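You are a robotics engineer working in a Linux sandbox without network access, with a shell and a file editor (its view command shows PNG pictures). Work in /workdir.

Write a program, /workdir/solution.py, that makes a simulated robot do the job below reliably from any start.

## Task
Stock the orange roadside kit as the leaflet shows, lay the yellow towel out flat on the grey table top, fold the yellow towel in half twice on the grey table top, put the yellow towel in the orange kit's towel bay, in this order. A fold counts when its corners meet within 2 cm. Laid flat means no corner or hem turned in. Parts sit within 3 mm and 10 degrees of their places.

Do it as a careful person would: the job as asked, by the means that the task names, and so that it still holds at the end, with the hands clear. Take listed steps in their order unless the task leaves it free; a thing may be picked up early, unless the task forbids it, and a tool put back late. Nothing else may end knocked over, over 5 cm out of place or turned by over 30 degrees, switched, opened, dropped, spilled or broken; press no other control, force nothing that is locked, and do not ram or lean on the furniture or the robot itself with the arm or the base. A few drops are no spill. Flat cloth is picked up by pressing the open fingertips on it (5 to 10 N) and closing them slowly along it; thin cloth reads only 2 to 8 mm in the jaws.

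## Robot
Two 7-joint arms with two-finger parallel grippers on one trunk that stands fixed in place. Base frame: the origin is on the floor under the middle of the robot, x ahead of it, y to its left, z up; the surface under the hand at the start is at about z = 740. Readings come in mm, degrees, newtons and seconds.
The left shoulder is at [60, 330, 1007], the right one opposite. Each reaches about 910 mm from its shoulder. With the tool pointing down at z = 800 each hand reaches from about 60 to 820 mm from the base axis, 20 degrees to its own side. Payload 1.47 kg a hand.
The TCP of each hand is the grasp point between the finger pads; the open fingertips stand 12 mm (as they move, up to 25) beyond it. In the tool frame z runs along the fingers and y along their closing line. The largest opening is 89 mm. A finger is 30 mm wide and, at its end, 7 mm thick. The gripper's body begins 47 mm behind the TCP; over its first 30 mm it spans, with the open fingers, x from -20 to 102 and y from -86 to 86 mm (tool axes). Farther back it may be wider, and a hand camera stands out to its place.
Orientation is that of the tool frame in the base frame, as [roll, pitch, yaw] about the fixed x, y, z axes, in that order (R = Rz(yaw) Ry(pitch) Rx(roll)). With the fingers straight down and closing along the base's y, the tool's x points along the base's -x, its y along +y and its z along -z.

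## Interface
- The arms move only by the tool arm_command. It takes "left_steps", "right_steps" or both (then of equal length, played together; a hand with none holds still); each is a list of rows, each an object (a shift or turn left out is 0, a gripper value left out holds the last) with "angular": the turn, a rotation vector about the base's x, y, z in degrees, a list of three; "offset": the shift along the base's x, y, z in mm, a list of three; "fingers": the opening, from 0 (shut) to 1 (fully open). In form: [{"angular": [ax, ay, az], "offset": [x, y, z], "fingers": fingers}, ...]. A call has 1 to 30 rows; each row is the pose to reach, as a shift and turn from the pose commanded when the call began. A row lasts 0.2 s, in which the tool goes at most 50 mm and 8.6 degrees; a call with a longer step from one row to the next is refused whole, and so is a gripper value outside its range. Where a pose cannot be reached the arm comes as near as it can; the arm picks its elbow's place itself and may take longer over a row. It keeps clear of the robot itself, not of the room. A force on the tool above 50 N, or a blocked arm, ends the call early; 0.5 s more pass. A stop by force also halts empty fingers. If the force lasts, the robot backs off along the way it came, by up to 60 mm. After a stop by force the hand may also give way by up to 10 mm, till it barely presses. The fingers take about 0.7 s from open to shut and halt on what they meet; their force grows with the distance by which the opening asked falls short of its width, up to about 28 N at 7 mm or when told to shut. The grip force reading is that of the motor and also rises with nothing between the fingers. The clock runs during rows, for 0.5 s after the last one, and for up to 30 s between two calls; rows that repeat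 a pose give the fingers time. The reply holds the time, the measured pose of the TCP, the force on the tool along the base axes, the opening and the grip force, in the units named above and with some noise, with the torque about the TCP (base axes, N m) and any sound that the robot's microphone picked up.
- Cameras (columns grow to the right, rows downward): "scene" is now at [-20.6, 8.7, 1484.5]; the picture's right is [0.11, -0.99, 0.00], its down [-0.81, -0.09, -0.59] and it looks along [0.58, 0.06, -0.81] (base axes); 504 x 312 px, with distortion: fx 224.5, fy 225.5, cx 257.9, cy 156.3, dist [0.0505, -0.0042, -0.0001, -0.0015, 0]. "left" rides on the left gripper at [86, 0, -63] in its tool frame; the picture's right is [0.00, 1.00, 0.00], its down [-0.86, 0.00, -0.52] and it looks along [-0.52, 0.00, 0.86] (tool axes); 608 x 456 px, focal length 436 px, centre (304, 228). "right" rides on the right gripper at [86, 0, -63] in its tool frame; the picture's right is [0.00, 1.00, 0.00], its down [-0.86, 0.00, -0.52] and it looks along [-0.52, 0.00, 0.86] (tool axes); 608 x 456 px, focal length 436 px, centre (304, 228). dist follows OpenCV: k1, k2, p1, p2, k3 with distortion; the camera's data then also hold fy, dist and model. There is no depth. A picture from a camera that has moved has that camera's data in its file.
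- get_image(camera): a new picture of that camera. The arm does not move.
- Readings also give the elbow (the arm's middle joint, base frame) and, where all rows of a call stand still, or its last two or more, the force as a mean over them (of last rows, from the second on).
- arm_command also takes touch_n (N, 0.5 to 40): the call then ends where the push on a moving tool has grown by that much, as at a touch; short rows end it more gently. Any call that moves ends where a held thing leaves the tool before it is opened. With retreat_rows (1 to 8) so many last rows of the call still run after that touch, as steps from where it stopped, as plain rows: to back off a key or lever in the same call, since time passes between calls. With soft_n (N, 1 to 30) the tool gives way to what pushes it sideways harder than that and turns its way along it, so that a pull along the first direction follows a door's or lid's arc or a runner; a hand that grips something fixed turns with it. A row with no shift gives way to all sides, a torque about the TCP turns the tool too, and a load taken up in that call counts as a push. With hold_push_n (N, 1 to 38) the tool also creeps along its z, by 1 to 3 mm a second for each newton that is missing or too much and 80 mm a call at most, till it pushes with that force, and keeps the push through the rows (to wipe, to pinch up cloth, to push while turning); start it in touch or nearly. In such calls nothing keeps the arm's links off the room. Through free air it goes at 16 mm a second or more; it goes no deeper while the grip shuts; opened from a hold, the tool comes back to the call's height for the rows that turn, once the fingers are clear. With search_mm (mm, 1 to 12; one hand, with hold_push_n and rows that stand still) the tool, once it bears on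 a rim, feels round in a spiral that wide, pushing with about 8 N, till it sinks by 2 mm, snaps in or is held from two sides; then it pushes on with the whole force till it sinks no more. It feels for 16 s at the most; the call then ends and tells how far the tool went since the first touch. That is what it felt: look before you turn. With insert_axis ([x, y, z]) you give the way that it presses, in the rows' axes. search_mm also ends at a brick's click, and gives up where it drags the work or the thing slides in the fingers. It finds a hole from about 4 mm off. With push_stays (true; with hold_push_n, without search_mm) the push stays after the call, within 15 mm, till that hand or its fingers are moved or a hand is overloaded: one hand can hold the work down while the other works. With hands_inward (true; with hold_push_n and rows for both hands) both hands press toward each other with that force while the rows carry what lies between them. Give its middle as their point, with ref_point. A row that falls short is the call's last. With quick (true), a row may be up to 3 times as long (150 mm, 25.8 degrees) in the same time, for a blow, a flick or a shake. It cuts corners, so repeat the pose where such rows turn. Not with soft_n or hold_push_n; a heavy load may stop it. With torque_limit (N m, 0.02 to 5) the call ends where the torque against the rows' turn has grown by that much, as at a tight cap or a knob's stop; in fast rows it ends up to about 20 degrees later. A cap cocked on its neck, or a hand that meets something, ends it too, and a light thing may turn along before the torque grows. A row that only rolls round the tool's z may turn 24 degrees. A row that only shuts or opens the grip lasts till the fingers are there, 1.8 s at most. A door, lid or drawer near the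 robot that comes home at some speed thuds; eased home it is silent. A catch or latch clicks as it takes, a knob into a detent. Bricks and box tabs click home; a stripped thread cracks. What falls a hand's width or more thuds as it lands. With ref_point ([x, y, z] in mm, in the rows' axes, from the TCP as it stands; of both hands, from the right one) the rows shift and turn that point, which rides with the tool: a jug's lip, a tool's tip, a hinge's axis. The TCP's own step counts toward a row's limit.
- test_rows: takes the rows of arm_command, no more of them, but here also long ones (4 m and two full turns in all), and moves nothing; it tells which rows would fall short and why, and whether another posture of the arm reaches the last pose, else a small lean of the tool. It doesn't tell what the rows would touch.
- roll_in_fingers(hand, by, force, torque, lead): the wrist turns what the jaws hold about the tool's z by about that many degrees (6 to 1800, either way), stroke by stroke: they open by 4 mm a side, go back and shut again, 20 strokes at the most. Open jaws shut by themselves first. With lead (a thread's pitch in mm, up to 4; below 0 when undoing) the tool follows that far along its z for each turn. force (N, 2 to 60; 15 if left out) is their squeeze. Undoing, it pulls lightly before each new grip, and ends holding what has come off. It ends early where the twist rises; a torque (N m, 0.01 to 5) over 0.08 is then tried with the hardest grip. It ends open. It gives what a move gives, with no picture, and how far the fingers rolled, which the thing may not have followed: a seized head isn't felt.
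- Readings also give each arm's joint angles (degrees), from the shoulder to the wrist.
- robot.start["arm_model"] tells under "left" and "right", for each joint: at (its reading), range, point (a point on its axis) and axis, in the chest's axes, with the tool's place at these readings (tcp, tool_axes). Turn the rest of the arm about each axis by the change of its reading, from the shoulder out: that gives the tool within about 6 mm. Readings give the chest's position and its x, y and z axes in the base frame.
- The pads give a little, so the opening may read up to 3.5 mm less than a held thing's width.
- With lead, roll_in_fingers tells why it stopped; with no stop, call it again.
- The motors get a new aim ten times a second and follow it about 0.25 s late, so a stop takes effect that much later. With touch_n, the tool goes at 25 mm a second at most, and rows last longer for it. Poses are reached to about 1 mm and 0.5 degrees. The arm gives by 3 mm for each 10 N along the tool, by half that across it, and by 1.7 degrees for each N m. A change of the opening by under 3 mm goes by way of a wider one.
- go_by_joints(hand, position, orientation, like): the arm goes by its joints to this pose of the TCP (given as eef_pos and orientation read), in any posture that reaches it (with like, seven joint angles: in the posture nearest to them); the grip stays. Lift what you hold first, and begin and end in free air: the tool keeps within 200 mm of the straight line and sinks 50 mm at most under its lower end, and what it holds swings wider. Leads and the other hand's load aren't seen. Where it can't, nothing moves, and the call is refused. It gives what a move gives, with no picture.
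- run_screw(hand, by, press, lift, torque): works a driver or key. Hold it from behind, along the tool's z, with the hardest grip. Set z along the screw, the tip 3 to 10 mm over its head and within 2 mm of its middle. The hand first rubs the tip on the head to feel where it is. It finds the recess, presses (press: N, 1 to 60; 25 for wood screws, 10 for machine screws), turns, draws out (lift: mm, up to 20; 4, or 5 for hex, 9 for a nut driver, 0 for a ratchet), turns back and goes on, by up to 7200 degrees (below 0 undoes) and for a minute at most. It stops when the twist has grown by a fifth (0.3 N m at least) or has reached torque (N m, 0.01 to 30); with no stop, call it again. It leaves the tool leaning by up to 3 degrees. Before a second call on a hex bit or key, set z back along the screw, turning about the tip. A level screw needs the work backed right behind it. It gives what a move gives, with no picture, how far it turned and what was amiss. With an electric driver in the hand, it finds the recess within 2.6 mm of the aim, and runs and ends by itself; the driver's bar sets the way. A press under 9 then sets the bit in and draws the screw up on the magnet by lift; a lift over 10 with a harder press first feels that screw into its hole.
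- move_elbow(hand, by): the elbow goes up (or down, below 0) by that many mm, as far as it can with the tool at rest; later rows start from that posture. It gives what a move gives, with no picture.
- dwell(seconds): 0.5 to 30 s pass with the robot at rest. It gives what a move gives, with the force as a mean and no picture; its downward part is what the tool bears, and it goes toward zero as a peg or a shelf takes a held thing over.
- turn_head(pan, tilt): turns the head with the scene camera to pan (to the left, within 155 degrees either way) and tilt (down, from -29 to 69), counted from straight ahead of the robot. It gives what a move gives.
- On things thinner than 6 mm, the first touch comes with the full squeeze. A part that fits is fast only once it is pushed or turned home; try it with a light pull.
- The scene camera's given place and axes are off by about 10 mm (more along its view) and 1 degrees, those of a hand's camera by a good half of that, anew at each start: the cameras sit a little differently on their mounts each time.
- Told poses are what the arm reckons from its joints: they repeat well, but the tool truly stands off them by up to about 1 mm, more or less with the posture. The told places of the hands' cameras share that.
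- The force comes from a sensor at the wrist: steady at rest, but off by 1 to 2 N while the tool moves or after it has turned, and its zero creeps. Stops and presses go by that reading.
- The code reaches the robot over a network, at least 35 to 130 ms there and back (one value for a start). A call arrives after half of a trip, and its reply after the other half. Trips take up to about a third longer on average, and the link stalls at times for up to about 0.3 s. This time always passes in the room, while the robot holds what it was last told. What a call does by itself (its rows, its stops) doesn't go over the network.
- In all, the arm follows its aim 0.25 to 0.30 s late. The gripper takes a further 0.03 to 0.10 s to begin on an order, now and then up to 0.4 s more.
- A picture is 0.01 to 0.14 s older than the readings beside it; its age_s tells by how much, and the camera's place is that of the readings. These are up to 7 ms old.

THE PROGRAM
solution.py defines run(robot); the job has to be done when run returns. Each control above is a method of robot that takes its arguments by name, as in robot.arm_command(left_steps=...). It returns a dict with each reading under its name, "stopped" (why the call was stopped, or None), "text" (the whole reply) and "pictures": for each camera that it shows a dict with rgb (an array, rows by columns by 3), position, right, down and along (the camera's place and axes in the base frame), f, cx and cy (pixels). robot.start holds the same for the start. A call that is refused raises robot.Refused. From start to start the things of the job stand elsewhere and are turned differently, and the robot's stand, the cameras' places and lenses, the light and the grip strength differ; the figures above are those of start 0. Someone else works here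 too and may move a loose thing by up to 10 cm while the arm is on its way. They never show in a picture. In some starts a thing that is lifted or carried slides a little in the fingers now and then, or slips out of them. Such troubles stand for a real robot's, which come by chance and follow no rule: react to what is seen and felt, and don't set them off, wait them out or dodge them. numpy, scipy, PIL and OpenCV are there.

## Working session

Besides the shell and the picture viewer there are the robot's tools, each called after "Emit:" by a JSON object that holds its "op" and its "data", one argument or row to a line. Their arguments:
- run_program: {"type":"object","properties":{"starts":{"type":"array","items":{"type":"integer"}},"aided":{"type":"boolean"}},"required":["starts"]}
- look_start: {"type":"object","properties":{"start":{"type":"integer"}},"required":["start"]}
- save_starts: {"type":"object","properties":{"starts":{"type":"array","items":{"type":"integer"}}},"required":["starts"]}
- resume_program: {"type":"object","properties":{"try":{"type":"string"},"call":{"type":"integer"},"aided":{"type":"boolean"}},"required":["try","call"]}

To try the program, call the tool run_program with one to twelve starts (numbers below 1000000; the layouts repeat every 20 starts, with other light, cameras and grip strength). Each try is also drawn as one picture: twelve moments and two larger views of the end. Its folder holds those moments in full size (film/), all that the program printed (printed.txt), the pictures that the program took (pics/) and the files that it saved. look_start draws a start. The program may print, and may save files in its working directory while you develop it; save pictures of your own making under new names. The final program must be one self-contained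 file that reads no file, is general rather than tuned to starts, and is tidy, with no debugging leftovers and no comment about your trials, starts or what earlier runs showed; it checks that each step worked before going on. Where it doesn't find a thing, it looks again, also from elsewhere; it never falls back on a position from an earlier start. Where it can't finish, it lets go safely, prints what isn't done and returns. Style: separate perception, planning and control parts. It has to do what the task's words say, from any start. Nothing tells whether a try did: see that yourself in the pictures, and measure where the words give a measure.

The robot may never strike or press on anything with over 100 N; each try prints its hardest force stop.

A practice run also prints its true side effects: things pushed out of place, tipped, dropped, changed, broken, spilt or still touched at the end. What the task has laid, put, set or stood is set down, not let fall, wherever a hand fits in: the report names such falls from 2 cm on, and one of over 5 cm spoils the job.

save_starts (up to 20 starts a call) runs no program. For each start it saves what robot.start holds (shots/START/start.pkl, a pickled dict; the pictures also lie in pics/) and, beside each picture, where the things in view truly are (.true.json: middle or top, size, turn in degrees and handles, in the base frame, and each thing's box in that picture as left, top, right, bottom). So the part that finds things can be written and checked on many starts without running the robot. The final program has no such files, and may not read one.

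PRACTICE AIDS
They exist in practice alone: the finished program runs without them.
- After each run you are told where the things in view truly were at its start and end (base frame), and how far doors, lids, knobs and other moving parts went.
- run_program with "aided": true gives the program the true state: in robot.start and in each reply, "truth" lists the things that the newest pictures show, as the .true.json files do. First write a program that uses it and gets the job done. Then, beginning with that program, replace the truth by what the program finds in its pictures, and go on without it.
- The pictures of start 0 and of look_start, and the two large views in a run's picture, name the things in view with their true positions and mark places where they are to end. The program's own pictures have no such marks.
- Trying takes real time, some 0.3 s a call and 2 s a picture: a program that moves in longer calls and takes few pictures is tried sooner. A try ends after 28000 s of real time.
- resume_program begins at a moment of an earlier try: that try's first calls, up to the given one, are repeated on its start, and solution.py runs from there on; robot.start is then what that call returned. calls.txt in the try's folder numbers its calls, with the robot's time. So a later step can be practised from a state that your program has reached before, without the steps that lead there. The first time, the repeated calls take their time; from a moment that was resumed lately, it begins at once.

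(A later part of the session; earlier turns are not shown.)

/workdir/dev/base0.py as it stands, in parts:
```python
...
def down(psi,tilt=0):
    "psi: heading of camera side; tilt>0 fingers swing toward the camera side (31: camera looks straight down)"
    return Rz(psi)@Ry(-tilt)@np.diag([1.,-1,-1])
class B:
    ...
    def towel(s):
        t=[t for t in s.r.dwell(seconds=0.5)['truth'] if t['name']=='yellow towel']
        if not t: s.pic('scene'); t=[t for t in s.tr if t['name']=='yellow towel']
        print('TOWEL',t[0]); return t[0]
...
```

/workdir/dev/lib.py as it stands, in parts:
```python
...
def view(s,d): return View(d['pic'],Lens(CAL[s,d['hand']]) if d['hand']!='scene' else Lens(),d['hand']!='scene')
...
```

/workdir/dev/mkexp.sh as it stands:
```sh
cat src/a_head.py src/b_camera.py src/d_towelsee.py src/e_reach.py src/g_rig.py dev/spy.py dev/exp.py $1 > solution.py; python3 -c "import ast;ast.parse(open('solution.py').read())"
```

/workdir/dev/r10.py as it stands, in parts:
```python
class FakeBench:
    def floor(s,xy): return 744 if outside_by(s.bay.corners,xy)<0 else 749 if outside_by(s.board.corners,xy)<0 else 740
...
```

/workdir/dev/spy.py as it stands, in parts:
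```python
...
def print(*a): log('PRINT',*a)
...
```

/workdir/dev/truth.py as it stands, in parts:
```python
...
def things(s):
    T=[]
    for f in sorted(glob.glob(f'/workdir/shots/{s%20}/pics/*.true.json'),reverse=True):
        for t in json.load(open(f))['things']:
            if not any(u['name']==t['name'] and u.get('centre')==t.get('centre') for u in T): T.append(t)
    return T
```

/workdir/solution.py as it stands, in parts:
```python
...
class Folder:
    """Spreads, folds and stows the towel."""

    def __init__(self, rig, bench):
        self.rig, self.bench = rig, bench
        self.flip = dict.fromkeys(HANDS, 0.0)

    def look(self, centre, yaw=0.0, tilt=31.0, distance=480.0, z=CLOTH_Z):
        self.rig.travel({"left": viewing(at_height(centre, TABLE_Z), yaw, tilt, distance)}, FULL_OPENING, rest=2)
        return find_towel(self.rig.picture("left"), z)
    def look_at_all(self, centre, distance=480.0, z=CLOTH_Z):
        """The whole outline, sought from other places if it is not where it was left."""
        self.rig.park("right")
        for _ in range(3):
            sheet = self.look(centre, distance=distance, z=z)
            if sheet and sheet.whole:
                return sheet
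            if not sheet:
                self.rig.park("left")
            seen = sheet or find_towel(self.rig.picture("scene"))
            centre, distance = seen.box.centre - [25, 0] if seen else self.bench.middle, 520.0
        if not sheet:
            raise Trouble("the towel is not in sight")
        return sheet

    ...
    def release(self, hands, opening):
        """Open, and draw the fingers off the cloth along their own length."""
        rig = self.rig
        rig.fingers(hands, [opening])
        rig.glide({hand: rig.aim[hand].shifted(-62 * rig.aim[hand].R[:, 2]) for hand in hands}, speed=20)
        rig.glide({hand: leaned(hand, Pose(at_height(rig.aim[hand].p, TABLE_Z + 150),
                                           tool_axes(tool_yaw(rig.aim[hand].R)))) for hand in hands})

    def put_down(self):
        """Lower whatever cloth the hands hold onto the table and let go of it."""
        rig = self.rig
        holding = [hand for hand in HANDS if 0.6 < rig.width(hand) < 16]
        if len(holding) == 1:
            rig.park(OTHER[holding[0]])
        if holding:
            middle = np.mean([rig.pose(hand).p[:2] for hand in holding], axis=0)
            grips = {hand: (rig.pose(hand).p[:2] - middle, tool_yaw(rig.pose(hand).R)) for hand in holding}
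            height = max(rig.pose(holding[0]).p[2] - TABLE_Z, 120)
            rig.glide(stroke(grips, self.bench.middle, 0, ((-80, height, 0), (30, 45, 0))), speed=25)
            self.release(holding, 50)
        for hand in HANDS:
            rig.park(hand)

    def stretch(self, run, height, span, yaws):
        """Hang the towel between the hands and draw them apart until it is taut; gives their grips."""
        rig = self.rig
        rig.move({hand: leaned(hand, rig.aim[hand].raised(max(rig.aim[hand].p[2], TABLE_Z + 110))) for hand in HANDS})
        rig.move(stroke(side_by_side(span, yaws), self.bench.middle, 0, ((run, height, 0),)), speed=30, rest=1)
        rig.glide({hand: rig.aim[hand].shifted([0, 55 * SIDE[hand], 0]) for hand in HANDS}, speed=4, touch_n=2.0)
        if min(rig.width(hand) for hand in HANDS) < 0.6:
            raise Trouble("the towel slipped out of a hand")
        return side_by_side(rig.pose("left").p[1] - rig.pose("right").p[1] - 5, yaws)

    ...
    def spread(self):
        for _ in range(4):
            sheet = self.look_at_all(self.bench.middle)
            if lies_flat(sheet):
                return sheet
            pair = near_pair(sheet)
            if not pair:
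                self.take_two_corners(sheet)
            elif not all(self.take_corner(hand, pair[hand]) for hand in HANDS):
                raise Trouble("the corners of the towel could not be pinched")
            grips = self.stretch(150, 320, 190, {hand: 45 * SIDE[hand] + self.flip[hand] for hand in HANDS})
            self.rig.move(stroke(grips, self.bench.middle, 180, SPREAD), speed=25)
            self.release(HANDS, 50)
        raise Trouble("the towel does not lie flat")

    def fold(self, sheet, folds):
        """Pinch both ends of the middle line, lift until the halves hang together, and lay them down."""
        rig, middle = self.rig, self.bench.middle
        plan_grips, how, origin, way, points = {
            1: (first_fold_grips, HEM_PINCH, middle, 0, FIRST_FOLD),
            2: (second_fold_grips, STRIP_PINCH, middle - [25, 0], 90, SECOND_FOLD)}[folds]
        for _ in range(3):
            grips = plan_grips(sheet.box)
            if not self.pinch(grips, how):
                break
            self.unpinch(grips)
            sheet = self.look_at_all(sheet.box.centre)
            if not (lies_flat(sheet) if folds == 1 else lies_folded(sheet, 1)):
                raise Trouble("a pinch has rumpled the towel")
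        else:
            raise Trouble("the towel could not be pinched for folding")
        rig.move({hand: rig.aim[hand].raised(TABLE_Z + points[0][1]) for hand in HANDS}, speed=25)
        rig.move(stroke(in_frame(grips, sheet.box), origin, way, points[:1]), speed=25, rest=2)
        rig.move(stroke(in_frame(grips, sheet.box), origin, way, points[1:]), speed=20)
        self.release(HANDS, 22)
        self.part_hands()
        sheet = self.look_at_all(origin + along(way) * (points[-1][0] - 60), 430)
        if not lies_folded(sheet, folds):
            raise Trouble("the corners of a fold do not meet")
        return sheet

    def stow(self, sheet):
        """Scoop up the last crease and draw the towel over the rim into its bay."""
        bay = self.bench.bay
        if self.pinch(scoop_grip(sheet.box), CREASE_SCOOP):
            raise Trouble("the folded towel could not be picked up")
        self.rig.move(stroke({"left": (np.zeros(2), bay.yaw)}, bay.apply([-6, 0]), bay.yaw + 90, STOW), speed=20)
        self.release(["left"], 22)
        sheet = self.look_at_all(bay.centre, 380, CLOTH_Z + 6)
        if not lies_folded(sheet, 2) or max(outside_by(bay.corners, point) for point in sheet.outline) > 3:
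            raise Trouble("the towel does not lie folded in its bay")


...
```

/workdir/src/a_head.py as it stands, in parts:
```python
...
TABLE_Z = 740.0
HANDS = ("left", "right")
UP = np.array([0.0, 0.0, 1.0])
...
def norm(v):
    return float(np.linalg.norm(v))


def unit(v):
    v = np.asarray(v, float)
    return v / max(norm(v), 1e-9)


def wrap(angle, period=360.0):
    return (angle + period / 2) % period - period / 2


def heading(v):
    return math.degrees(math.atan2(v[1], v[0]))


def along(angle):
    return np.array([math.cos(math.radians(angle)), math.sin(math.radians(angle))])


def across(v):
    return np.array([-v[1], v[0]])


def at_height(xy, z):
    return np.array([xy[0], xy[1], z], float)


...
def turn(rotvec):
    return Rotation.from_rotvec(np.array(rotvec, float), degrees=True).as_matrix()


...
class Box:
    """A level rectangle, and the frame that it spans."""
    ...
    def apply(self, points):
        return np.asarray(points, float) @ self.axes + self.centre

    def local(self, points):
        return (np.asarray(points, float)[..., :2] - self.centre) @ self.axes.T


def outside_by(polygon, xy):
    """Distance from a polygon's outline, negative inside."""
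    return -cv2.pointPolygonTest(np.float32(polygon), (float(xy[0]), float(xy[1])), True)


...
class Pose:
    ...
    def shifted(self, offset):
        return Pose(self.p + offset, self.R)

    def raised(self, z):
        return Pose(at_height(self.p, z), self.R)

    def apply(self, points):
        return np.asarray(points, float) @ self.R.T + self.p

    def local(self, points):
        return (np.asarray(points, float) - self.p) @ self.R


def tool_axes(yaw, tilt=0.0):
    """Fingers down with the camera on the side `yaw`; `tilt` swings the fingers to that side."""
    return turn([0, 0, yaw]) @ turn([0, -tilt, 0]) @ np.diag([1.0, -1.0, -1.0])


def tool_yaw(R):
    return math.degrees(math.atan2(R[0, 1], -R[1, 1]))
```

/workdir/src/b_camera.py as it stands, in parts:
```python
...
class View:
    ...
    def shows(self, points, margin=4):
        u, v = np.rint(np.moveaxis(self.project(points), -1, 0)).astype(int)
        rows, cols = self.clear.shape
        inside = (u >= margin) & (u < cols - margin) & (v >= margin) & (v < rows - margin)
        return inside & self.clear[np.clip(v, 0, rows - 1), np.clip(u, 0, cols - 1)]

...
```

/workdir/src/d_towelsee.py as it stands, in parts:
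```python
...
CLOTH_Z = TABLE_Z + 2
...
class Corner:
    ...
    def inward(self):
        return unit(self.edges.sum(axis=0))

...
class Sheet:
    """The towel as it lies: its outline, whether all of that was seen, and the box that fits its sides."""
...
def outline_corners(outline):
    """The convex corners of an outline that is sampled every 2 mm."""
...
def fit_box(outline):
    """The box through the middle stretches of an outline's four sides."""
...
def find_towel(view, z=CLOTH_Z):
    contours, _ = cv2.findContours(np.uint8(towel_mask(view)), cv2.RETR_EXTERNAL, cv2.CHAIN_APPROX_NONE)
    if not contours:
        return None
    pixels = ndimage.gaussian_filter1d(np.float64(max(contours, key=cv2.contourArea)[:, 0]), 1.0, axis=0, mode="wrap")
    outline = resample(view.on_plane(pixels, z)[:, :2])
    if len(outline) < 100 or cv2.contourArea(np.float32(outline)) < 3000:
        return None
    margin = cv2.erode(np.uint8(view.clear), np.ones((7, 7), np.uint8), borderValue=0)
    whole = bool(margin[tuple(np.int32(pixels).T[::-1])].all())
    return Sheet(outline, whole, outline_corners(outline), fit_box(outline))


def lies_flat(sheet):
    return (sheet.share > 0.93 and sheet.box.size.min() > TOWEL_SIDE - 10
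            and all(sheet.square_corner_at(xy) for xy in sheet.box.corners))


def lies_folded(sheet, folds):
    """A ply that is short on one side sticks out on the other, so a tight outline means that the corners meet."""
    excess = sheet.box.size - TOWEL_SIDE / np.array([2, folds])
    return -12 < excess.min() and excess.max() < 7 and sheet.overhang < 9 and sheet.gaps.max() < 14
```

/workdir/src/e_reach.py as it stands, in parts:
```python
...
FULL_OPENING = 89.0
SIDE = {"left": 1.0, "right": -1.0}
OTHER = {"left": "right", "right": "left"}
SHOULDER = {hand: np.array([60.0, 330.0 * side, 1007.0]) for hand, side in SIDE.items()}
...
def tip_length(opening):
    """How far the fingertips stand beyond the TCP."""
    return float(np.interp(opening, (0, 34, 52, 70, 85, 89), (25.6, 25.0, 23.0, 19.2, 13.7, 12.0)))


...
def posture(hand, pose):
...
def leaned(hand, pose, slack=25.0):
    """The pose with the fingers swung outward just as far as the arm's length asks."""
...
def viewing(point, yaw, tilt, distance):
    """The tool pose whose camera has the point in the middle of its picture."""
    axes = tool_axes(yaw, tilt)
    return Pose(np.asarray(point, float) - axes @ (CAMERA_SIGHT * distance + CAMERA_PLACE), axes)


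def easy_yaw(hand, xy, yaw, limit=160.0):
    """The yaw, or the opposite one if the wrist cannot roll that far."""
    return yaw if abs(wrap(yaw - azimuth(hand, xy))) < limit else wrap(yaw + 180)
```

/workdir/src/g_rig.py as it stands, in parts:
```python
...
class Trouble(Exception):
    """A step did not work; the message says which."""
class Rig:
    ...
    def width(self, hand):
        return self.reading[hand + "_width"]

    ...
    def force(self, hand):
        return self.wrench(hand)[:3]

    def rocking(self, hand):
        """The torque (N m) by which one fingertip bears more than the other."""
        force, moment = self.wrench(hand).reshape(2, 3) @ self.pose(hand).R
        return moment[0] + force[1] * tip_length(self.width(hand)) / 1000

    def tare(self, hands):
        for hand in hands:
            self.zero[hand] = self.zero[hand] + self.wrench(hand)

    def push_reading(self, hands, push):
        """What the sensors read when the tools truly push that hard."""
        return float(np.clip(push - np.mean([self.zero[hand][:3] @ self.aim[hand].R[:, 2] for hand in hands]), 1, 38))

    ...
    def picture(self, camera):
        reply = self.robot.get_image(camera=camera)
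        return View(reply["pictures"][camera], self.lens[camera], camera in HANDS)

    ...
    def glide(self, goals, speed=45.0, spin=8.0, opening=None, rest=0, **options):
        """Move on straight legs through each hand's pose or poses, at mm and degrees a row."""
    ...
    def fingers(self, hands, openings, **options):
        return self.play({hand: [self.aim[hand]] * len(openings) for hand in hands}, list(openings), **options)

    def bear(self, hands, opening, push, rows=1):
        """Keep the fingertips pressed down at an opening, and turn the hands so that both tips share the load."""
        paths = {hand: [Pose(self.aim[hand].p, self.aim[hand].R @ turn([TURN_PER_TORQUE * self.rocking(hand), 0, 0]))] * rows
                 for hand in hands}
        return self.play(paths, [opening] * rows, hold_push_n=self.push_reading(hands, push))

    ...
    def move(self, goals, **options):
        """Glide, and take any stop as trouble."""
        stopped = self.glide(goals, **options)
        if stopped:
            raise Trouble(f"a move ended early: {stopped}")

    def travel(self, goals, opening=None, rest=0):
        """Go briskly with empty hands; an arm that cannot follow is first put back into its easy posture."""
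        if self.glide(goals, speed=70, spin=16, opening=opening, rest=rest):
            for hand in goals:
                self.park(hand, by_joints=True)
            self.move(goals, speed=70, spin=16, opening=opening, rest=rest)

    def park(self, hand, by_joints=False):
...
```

View /tmp/m.png

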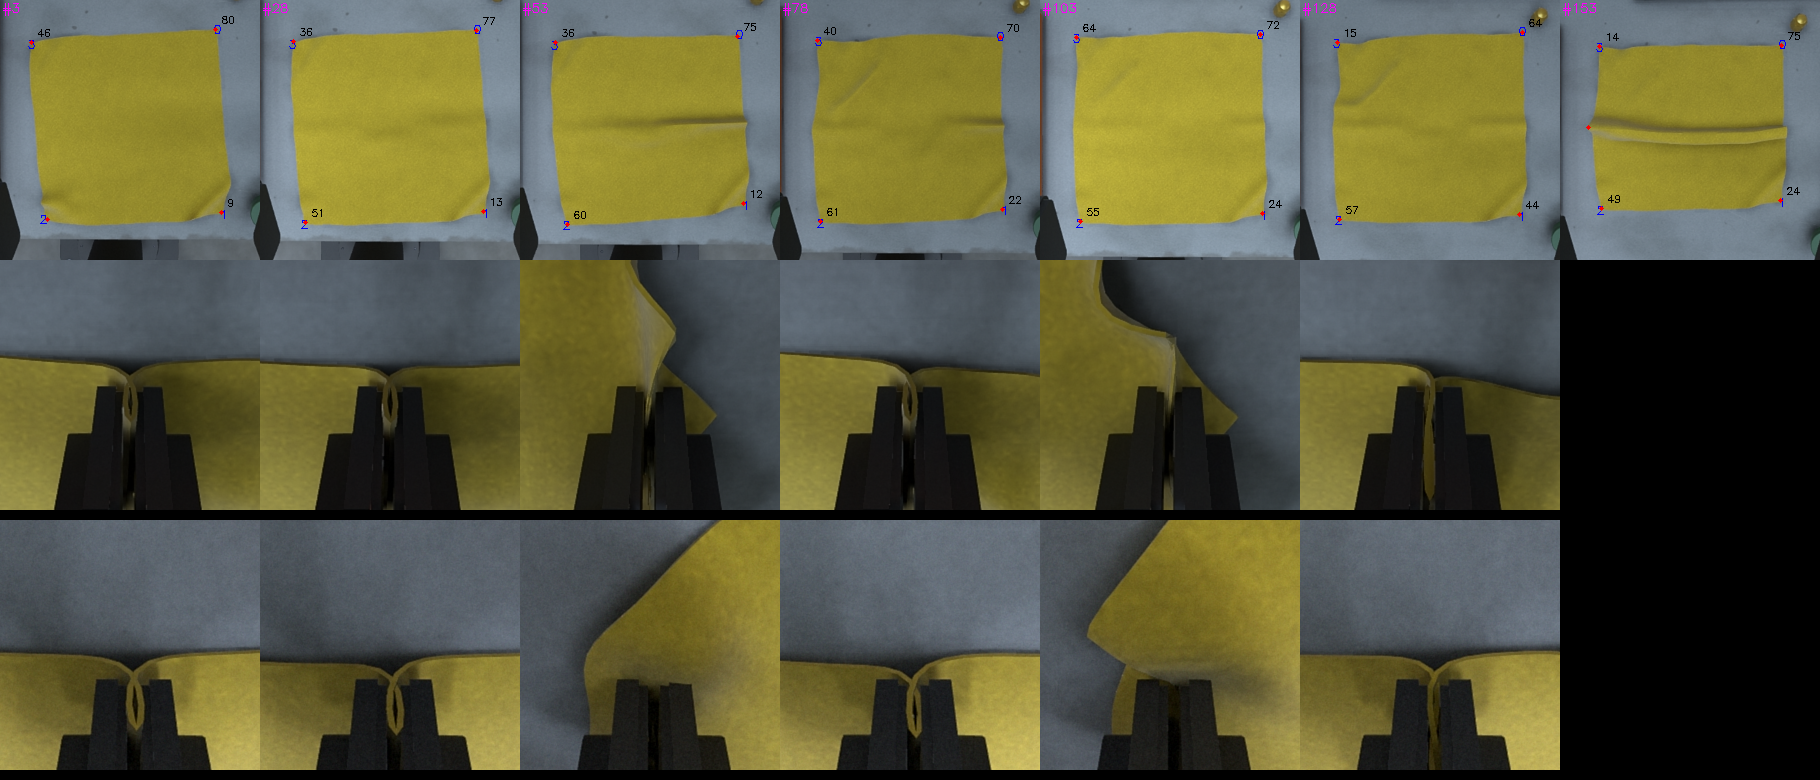

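```bash
cd /workdir
python3 - <<'E'
p='src/d_towelsee.py'; s=open(p).read()
s=s.replace('''    return Sheet(outline, whole, outline_corners(outline), fit_box(outline))
''','''    corners = [corner for corner in outline_corners(outline)
               if view.shows([at_height(corner.tip + 12 * along(way), z) for way in range(0, 360, 45)]).all()]
    return Sheet(outline, whole, corners, fit_box(outline))
''')
open(p,'w').write(s)
E
cat > src/f2_towelplan.py <<'E'
# =============================================================================
# Planning: the towel
# =============================================================================

@dataclass(frozen=True)
class Pinch:
    """The openings through which the pressed fingertips gather cloth, and the widths of a good grip."""
    openings: tuple
    widths: tuple
    push: float = 10.0


@dataclass(frozen=True)
class Grip:
    """Where a hand pinches, and how much that place looks like a single corner."""
    spot: np.ndarray
    yaw: float
    merit: float = 0.0


CORNER_PINCH = Pinch((52, 39, 26, 13), (1.3, 18.0))
HEM_PINCH = Pinch((50, 37, 25, 12), (1.4, 3.6))
STRIP_PINCH = Pinch((84, 63, 42), (3.2, 6.2))
CREASE_SCOOP = Pinch((80, 60, 42, 28), (3.2, 18.0))
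ONE_LAYER = 3.6

# A stroke is a list of (way along the table, height of the TCP above it, lean of the wrist along the way).
HANG = ((-150, 335, 0),)
LAY = ((-150, 290, 0), (-120, 258, 0), (-70, 238, 0), (40, 115, 0), (100, 50, 0))
FIRST_FOLD = ((-120, 170, 0), (-95, 140, 0), (-40, 122, 0), (65, 33, 35))
SECOND_FOLD = ((-100, 155, 0), (-90, 138, 0), (-5, 113, 0), (40, 92, 0), (105, 36, 25))
STOW = ((-170, 60, 30), (-60, 60, 30), (48, 40, 30))


def stroke(grips, origin, way, points):
    """Hand poses for a stroke; the grips give each hand's offset from the line, and its yaw."""
    return {hand: [leaned(hand, Pose(at_height(origin + grip.spot + along(way) * run, TABLE_Z + height),
                                     turn(at_height(along(way + 90) * lean, 0)) @ tool_axes(grip.yaw)))
                   for run, height, lean in points]
            for hand, grip in grips.items()}


def abreast(grips, span):
    return {hand: replace(grip, spot=np.array([0.0, SIDE[hand] * span / 2])) for hand, grip in grips.items()}


def in_frame(grips, box):
    return {hand: Grip(box.local(grip.spot), grip.yaw - box.yaw) for hand, grip in grips.items()}


def lay_way(sheet, right, left):
    """The way to lay a towel held at two points so that the side now on top stays on top."""
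    return 0.0 if (sheet.outline.mean(axis=0) - right[:2]) @ across(left[:2] - right[:2]) > 0 else 180.0


def can_pinch(hand, grip, bench):
    pose = Pose(at_height(grip.spot, TABLE_Z + 25), tool_axes(grip.yaw))
    floors = [bench.floor(xy) for xy in Box(grip.spot, grip.yaw, np.array([36.0, 72.0])).corners]
    return posture(hand, pose).slack > 6 and np.ptp(floors) < 1 and bench.clearance(hand, pose, 52) > 5


def corner_grips(hand, sheet, bench, anchor=None):
    """The corners that a hand can pinch, each with its grip; `anchor` is where the other hand holds on."""
    for corner in sheet.corners:
        spot, merit = corner.tip + corner.inward * 39, corner.merit
        if anchor is not None and norm(corner.tip - anchor) > 325:
            hem = corner.edges[np.argmax(corner.runs)]
            spot, merit = spot + hem * min(corner.runs.max(), 70), min(merit, 20)
        for yaw in sorted((heading(corner.inward) + side for side in (90, -90)),
                          key=lambda yaw: abs(wrap(yaw - 30 * SIDE[hand]))):
            grip = Grip(spot, yaw, merit)
            roomy = anchor is None or min(norm(spot - anchor), norm(spot + 70 * along(yaw) - anchor)) > 150
            if roomy and yaw == easy_yaw(hand, spot, yaw) and can_pinch(hand, grip, bench):
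                yield corner, grip
                break


def hem_grips(sheet, bench):
    """Grips at both ends of a hem that lies straight and free and runs from hand to hand."""
    choices = []
    for right, left in itertools.permutations([corner for corner in sheet.corners if corner.merit > 5], 2):
        hem = left.tip - right.tip
        body = across(unit(hem)) * (1 if lay_way(sheet, right.tip, left.tip) == 0 else -1)
        straight = max(abs(outside_by(sheet.outline, right.tip + hem * t)) for t in np.linspace(0, 1, 9)) < 25
        square = min(right.inward @ unit(body + unit(hem)), left.inward @ unit(body - unit(hem))) > 0.9
        if not (straight and square and 262 < norm(hem) < 304 and abs(wrap(heading(hem) - 90)) < 50):
            continue
        grips = {}
        for hand, corner in (("left", left), ("right", right)):
            side = along(heading(corner.inward) + 45 * np.sign(across(corner.inward) @ body))
            spot = corner.tip + side * 36 + across(side) * 18 * np.sign(across(side) @ corner.inward)
            grips[hand] = Grip(spot, 90 * SIDE[hand] + wrap(heading(side), 180), corner.merit)
        if all(can_pinch(hand, grip, bench) and grip.yaw == easy_yaw(hand, grip.spot, grip.yaw, 170)
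               for hand, grip in grips.items()):
            choices.append(grips)
    return max(choices, key=lambda grips: min(grip.merit for grip in grips.values()), default=None)


def first_fold_grips(box):
    return {hand: Grip(box.apply([0, SIDE[hand] * (box.size[1] / 2 - 16)]), box.yaw + 90 * SIDE[hand]) for hand in HANDS}


def second_fold_grips(box):
    """Left on the crease and right on the hems, as near together as the backs of the hands allow."""
    near = 16 - box.size[0] / 2
    return {"left": Grip(box.apply([near + 125, 0]), box.yaw), "right": Grip(box.apply([near, 0]), box.yaw + 180)}


def scoop_grip(box):
    """One finger on the folded towel, the other on the table beyond its crease."""
    return {"left": Grip(box.apply([0, box.size[1] / 2 - 22]), box.yaw)}


E
cat > src/i_towel.py <<'E'
# =============================================================================
# Control: the towel
# =============================================================================

class Folder:
    """Spreads, folds and stows the towel."""

    def __init__(self, rig, bench):
        self.rig, self.bench = rig, bench

    def look(self, hand, centre, yaw, tilt, distance, z=CLOTH_Z):
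        self.rig.travel({hand: viewing(at_height(centre, TABLE_Z), yaw, tilt, distance)}, FULL_OPENING, rest=2)
        return find_towel(self.rig.picture(hand), z)

    def look_at_all(self, centre, distance=480.0, z=CLOTH_Z):
        """The whole outline, sought from other places if it is not where it was left."""
        self.rig.park("right")
        for _ in range(3):
            sheet = self.look("left", centre, 0, 31, distance, z)
            if sheet and sheet.whole:
                return sheet
            if not sheet:
                self.rig.park("left")
            seen = sheet or find_towel(self.rig.picture("scene"))
            centre, distance = seen.box.centre - [25, 0] if seen else self.bench.middle, 520.0
        if not sheet:
            raise Trouble("the towel is not in sight")
        return sheet

    def hover(self, grips, opening):
        def above(height, apart=0.0):
            return {hand: leaned(hand, Pose(at_height(grip.spot + apart * SIDE[hand], self.bench.floor(grip.spot) + height),
                                            tool_axes(grip.yaw)), 5) for hand, grip in grips.items()}

        if len(grips) == 2 and norm(grips["left"].spot - grips["right"].spot) < 200:
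            self.rig.travel(above(170, np.array([15.0, 110.0])), opening)
        self.rig.travel(above(130), opening)
        self.rig.move(above(tip_length(opening) + 10), speed=28, rest=3)
        self.rig.tare(grips)

    def press(self, hands, opening, push):
        """Set the fingertips down from just above the cloth, until both bear about the same."""
        rig = self.rig
        rig.glide({hand: rig.aim[hand].shifted(-8 * UP) for hand in hands})
        rig.fingers(hands, [opening] * 3, hold_push_n=rig.push_reading(hands, push))
        for _ in range(4):
            if all(abs(rig.rocking(hand)) < 0.06 and rig.force(hand)[2] > 0.6 * push for hand in hands):
                break
            rig.bear(hands, opening, push, rows=2)

    def pinch(self, grips, how):
        """Gather a ridge, clamp it and lift it a little; tells if all grips are good."""
        rig = self.rig
        self.hover(grips, how.openings[0])
        self.press(grips, how.openings[0], how.push)
        for opening in how.openings[1:]:
            rig.bear(grips, opening, how.push)
        rig.fingers(grips, [0])
        rig.glide({hand: rig.aim[hand].shifted(20 * UP) for hand in grips}, speed=10)
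        return all(how.widths[0] < rig.width(hand) < how.widths[1] for hand in grips)

    def unpinch(self, hands, drift=(0.0, 0.0)):
        """Set a ridge down and spread it out with the fingertips, which meanwhile drift to one side."""
        rig = self.rig
        rig.glide({hand: Pose(at_height(rig.aim[hand].p, self.bench.floor(rig.aim[hand].p) + 36),
                              tool_axes(tool_yaw(rig.aim[hand].R))) for hand in hands}, speed=10, rest=3)
        rig.tare(hands)
        rig.glide({hand: rig.aim[hand].shifted(-7 * UP) for hand in hands})
        rig.fingers(hands, [10])
        rig.bear(hands, 10, 8, rows=2)
        for opening in (28, 46, 58):
            rig.bear(hands, opening, 8, drift=at_height(drift, 0) / 3)
        rig.glide({hand: leaned(hand, rig.aim[hand].raised(TABLE_Z + 140)) for hand in hands}, speed=25)

    def part_hands(self):
        self.rig.glide({hand: leaned(hand, self.rig.aim[hand].shifted([0, 90 * SIDE[hand], 0]).raised(TABLE_Z + 180))
                        for hand in HANDS})

    def release(self, hands, opening):
        """Open, and draw the fingers off the cloth along their own length."""
        rig = self.rig
        rig.fingers(hands, [opening])
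        back = {hand: rig.aim[hand].shifted(-62 * rig.aim[hand].R[:, 2]) for hand in hands}
        rig.glide({hand: [pose, leaned(hand, Pose(at_height(pose.p, TABLE_Z + 150), tool_axes(tool_yaw(pose.R))))]
                   for hand, pose in back.items()}, speed=22)

    def put_down(self):
        """Lower whatever cloth the hands hold onto the table and let go of it."""
        rig = self.rig
        holding = [hand for hand in HANDS if 0.6 < rig.width(hand) < 18]
        if len(holding) == 1:
            rig.park(OTHER[holding[0]])
        if holding:
            middle = np.mean([rig.pose(hand).p[:2] for hand in holding], axis=0)
            grips = {hand: Grip(rig.pose(hand).p[:2] - middle, tool_yaw(rig.pose(hand).R)) for hand in holding}
            height = max(rig.pose(holding[0]).p[2] - TABLE_Z, 120)
            rig.glide(stroke(grips, self.bench.middle, 0, ((-80, height, 0), (30, 45, 0))), speed=25)
            self.release(holding, 50)
        for hand in HANDS:
            rig.park(hand)

    def lay(self, grips, way):
        """Hang the towel between the hands, draw it taut, and trail it onto the table."""
        rig, middle = self.rig, self.bench.middle
        span = np.clip(norm(rig.pose("left").p - rig.pose("right").p) - 15, 165, 250)
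        rig.move({hand: leaned(hand, rig.aim[hand].raised(TABLE_Z + 130)) for hand in HANDS})
        rig.move(stroke(abreast(grips, span), middle, way, HANG), speed=30, rest=2)
        rig.glide({hand: rig.aim[hand].shifted([0, SIDE[hand] * (330 - span) / 2, 0]) for hand in HANDS},
                  speed=4, touch_n=2.0)
        if min(rig.width(hand) for hand in HANDS) < 0.6:
            raise Trouble("the towel slipped out of a hand")
        span = rig.pose("left").p[1] - rig.pose("right").p[1] - 4
        rig.move(stroke(abreast(grips, span), middle, way, LAY), speed=25)

    def take_corner(self, sheet, hands, anchor=None):
        """Pinch the most promising corner; gives the hand and its grip, turned as if it faced the other hand."""
        choices = [(hand, corner, grip) for hand in hands for corner, grip in corner_grips(hand, sheet, self.bench, anchor)]
        if not choices:
            raise Trouble("no corner of the towel is within reach")
        hand, corner, grip = max(choices, key=lambda choice: choice[2].merit - 5 * SIDE[choice[0]] * choice[1].inward[1])
        if anchor is None:
            self.rig.park(OTHER[hand])
        if not self.pinch({hand: grip}, CORNER_PINCH):
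            raise Trouble("a corner of the towel could not be pinched")
        return hand, Grip(grip.spot, wrap(grip.yaw - heading(corner.inward) - 90 * SIDE[hand]),
                          grip.merit - 60 * (self.rig.width(hand) > ONE_LAYER))

    def open_out(self, sheet):
        """Hold the best corner while the other hand takes the one that trails, until a whole hem lies free."""
        rig, middle = self.rig, self.bench.middle
        anchor, grip = self.take_corner(sheet, HANDS)
        held = {anchor: grip}
        aside = {anchor: Grip(np.array([0.0, 160 * SIDE[anchor]]), grip.yaw)}
        rig.move({anchor: leaned(anchor, rig.aim[anchor].raised(TABLE_Z + 110))})
        rig.move(stroke(aside, middle, 0, ((60, 110, 0), (70, 60, 0))), speed=25)
        for _ in range(4):
            free = OTHER[anchor]
            sheet = self.look(free, middle + [0, 20 * SIDE[free]], 70 * SIDE[free], 15, 450)
            if not sheet or hem_grips(sheet, self.bench):
                break
            held[free] = self.take_corner(sheet, [free], rig.pose(anchor).p[:2])[1]
            way = lay_way(sheet, rig.pose("right").p, rig.pose("left").p)
            self.lay({hand: replace(grip, yaw=hanging_yaw(hand, grip.yaw, way, middle)) for hand, grip in held.items()}, way)
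            anchor = max((anchor, free), key=lambda hand: held[hand].merit)
            self.release([OTHER[anchor]], 45)
        self.release([anchor], 45)

    def spread(self):
        for _ in range(6):
            sheet = self.look_at_all(self.bench.middle)
            if lies_flat(sheet):
                return sheet
            grips = hem_grips(sheet, self.bench)
            if not grips:
                self.open_out(sheet)
                continue
            if not self.pinch(grips, CORNER_PINCH):
                self.unpinch(HANDS)
                continue
            way = lay_way(sheet, grips["right"].spot, grips["left"].spot)
            self.lay({hand: replace(grip, yaw=90 * SIDE[hand]) for hand, grip in grips.items()}, way)
            self.unpinch(HANDS, along(way) * 36)
        raise Trouble("the towel does not lie flat")

    def fold(self, sheet, folds):
        """Pinch both ends of the middle line, lift until the halves hang together, and lay them down."""
        rig, middle = self.rig, self.bench.middle
        plan_grips, how, origin, way, points = {
            1: (first_fold_grips, HEM_PINCH, middle, 0, FIRST_FOLD),
            2: (second_fold_grips, STRIP_PINCH, middle - [25, 0], 90, SECOND_FOLD)}[folds]
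        for _ in range(3):
            grips = plan_grips(sheet.box)
            if self.pinch(grips, how):
                break
            self.unpinch(HANDS)
            self.part_hands()
            sheet = self.look_at_all(sheet.box.centre)
            if not (lies_flat(sheet) if folds == 1 else lies_folded(sheet, 1)):
                raise Trouble("a pinch has rumpled the towel")
        else:
            raise Trouble("the towel could not be pinched for folding")
        rig.move({hand: rig.aim[hand].raised(TABLE_Z + points[0][1]) for hand in HANDS}, speed=25)
        rig.move(stroke(in_frame(grips, sheet.box), origin, way, points[:1]), speed=25, rest=2)
        rig.move(stroke(in_frame(grips, sheet.box), origin, way, points[1:]), speed=20)
        self.release(HANDS, 22)
        self.part_hands()
        sheet = self.look_at_all(origin + along(way) * (points[-1][0] - 60), 430)
        if not lies_folded(sheet, folds):
            raise Trouble("the corners of a fold do not meet")
        return sheet

    def stow(self, sheet):
        """Scoop up the last crease and draw the towel over the rim into its bay."""
        bay = self.bench.bay
        if not self.pinch(scoop_grip(sheet.box), CREASE_SCOOP):
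            raise Trouble("the folded towel could not be picked up")
        self.rig.move(stroke({"left": Grip(np.zeros(2), bay.yaw)}, bay.apply([-6, 0]), bay.yaw + 90, STOW), speed=20)
        self.release(["left"], 22)
        sheet = self.look_at_all(bay.centre, 380, CLOTH_Z + 6)
        if not lies_folded(sheet, 2) or max(outside_by(bay.corners, point) for point in sheet.outline) > 3:
            raise Trouble("the towel does not lie folded in its bay")


E
python3 - <<'E'
exec(open('/workdir/dev/lib.py').read())
sys.path.insert(0,'dev'); from truth import things
for s in range(20):
    L=things(s); t=[x for x in L if x['name'].endswith('towel')]; tr=[x for x in L if x['name'].endswith('tray')][0]['centre']
    if t: c=np.array(t[0]['own_corners'][1][:2]); print(s,c,c-(np.array(tr[:2])+[-20,-320]),int(norm(c-SHOULDER['right'][:2])),int(norm(c-SHOULDER['left'][:2])),end=' | ')
E
```

```text
0 [587. 104.] [85. 19.] 682 573 | 1 [591. -76.] [ 39. -61.] 588 668 | 2 [600. -55.] [148. -40.] 605 663 | 3 [574.  42.] [122. -43.] 634 589 | 4 [614.  21.] [162. -64.] 655 634 | 5 [469. 135.] [67.  0.] 619 453 | 6 [539. -78.] [  37. -113.] 541 629 | 7 [535.  40.] [133.   5.] 602 556 | 8 [652.  84.] [200.  -1.] 722 641 | 9 [670. 114.] [118.  29.] 754 647 | 10 [605. -84.] [153. -19.] 597 684 | 11 [696. -49.] [194. -84.] 695 740 | 12 [553. -10.] [101.   5.] 587 598 | 13 [557. -86.] [105. -21.] 553 648 | 14 [559.  44.] [107. -41.] 623 575 | 15 [542. -93.] [140. -28.] 537 641 | 16 [560.  50.] [108. -35.] 628 573 | 17 [622.  82.] [70. -3.] 696 614 | 18 [539.  41.] [137. -44.] 605 559 | 19 [582.  24.] [ 80. -11.] 630 605 | 
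```

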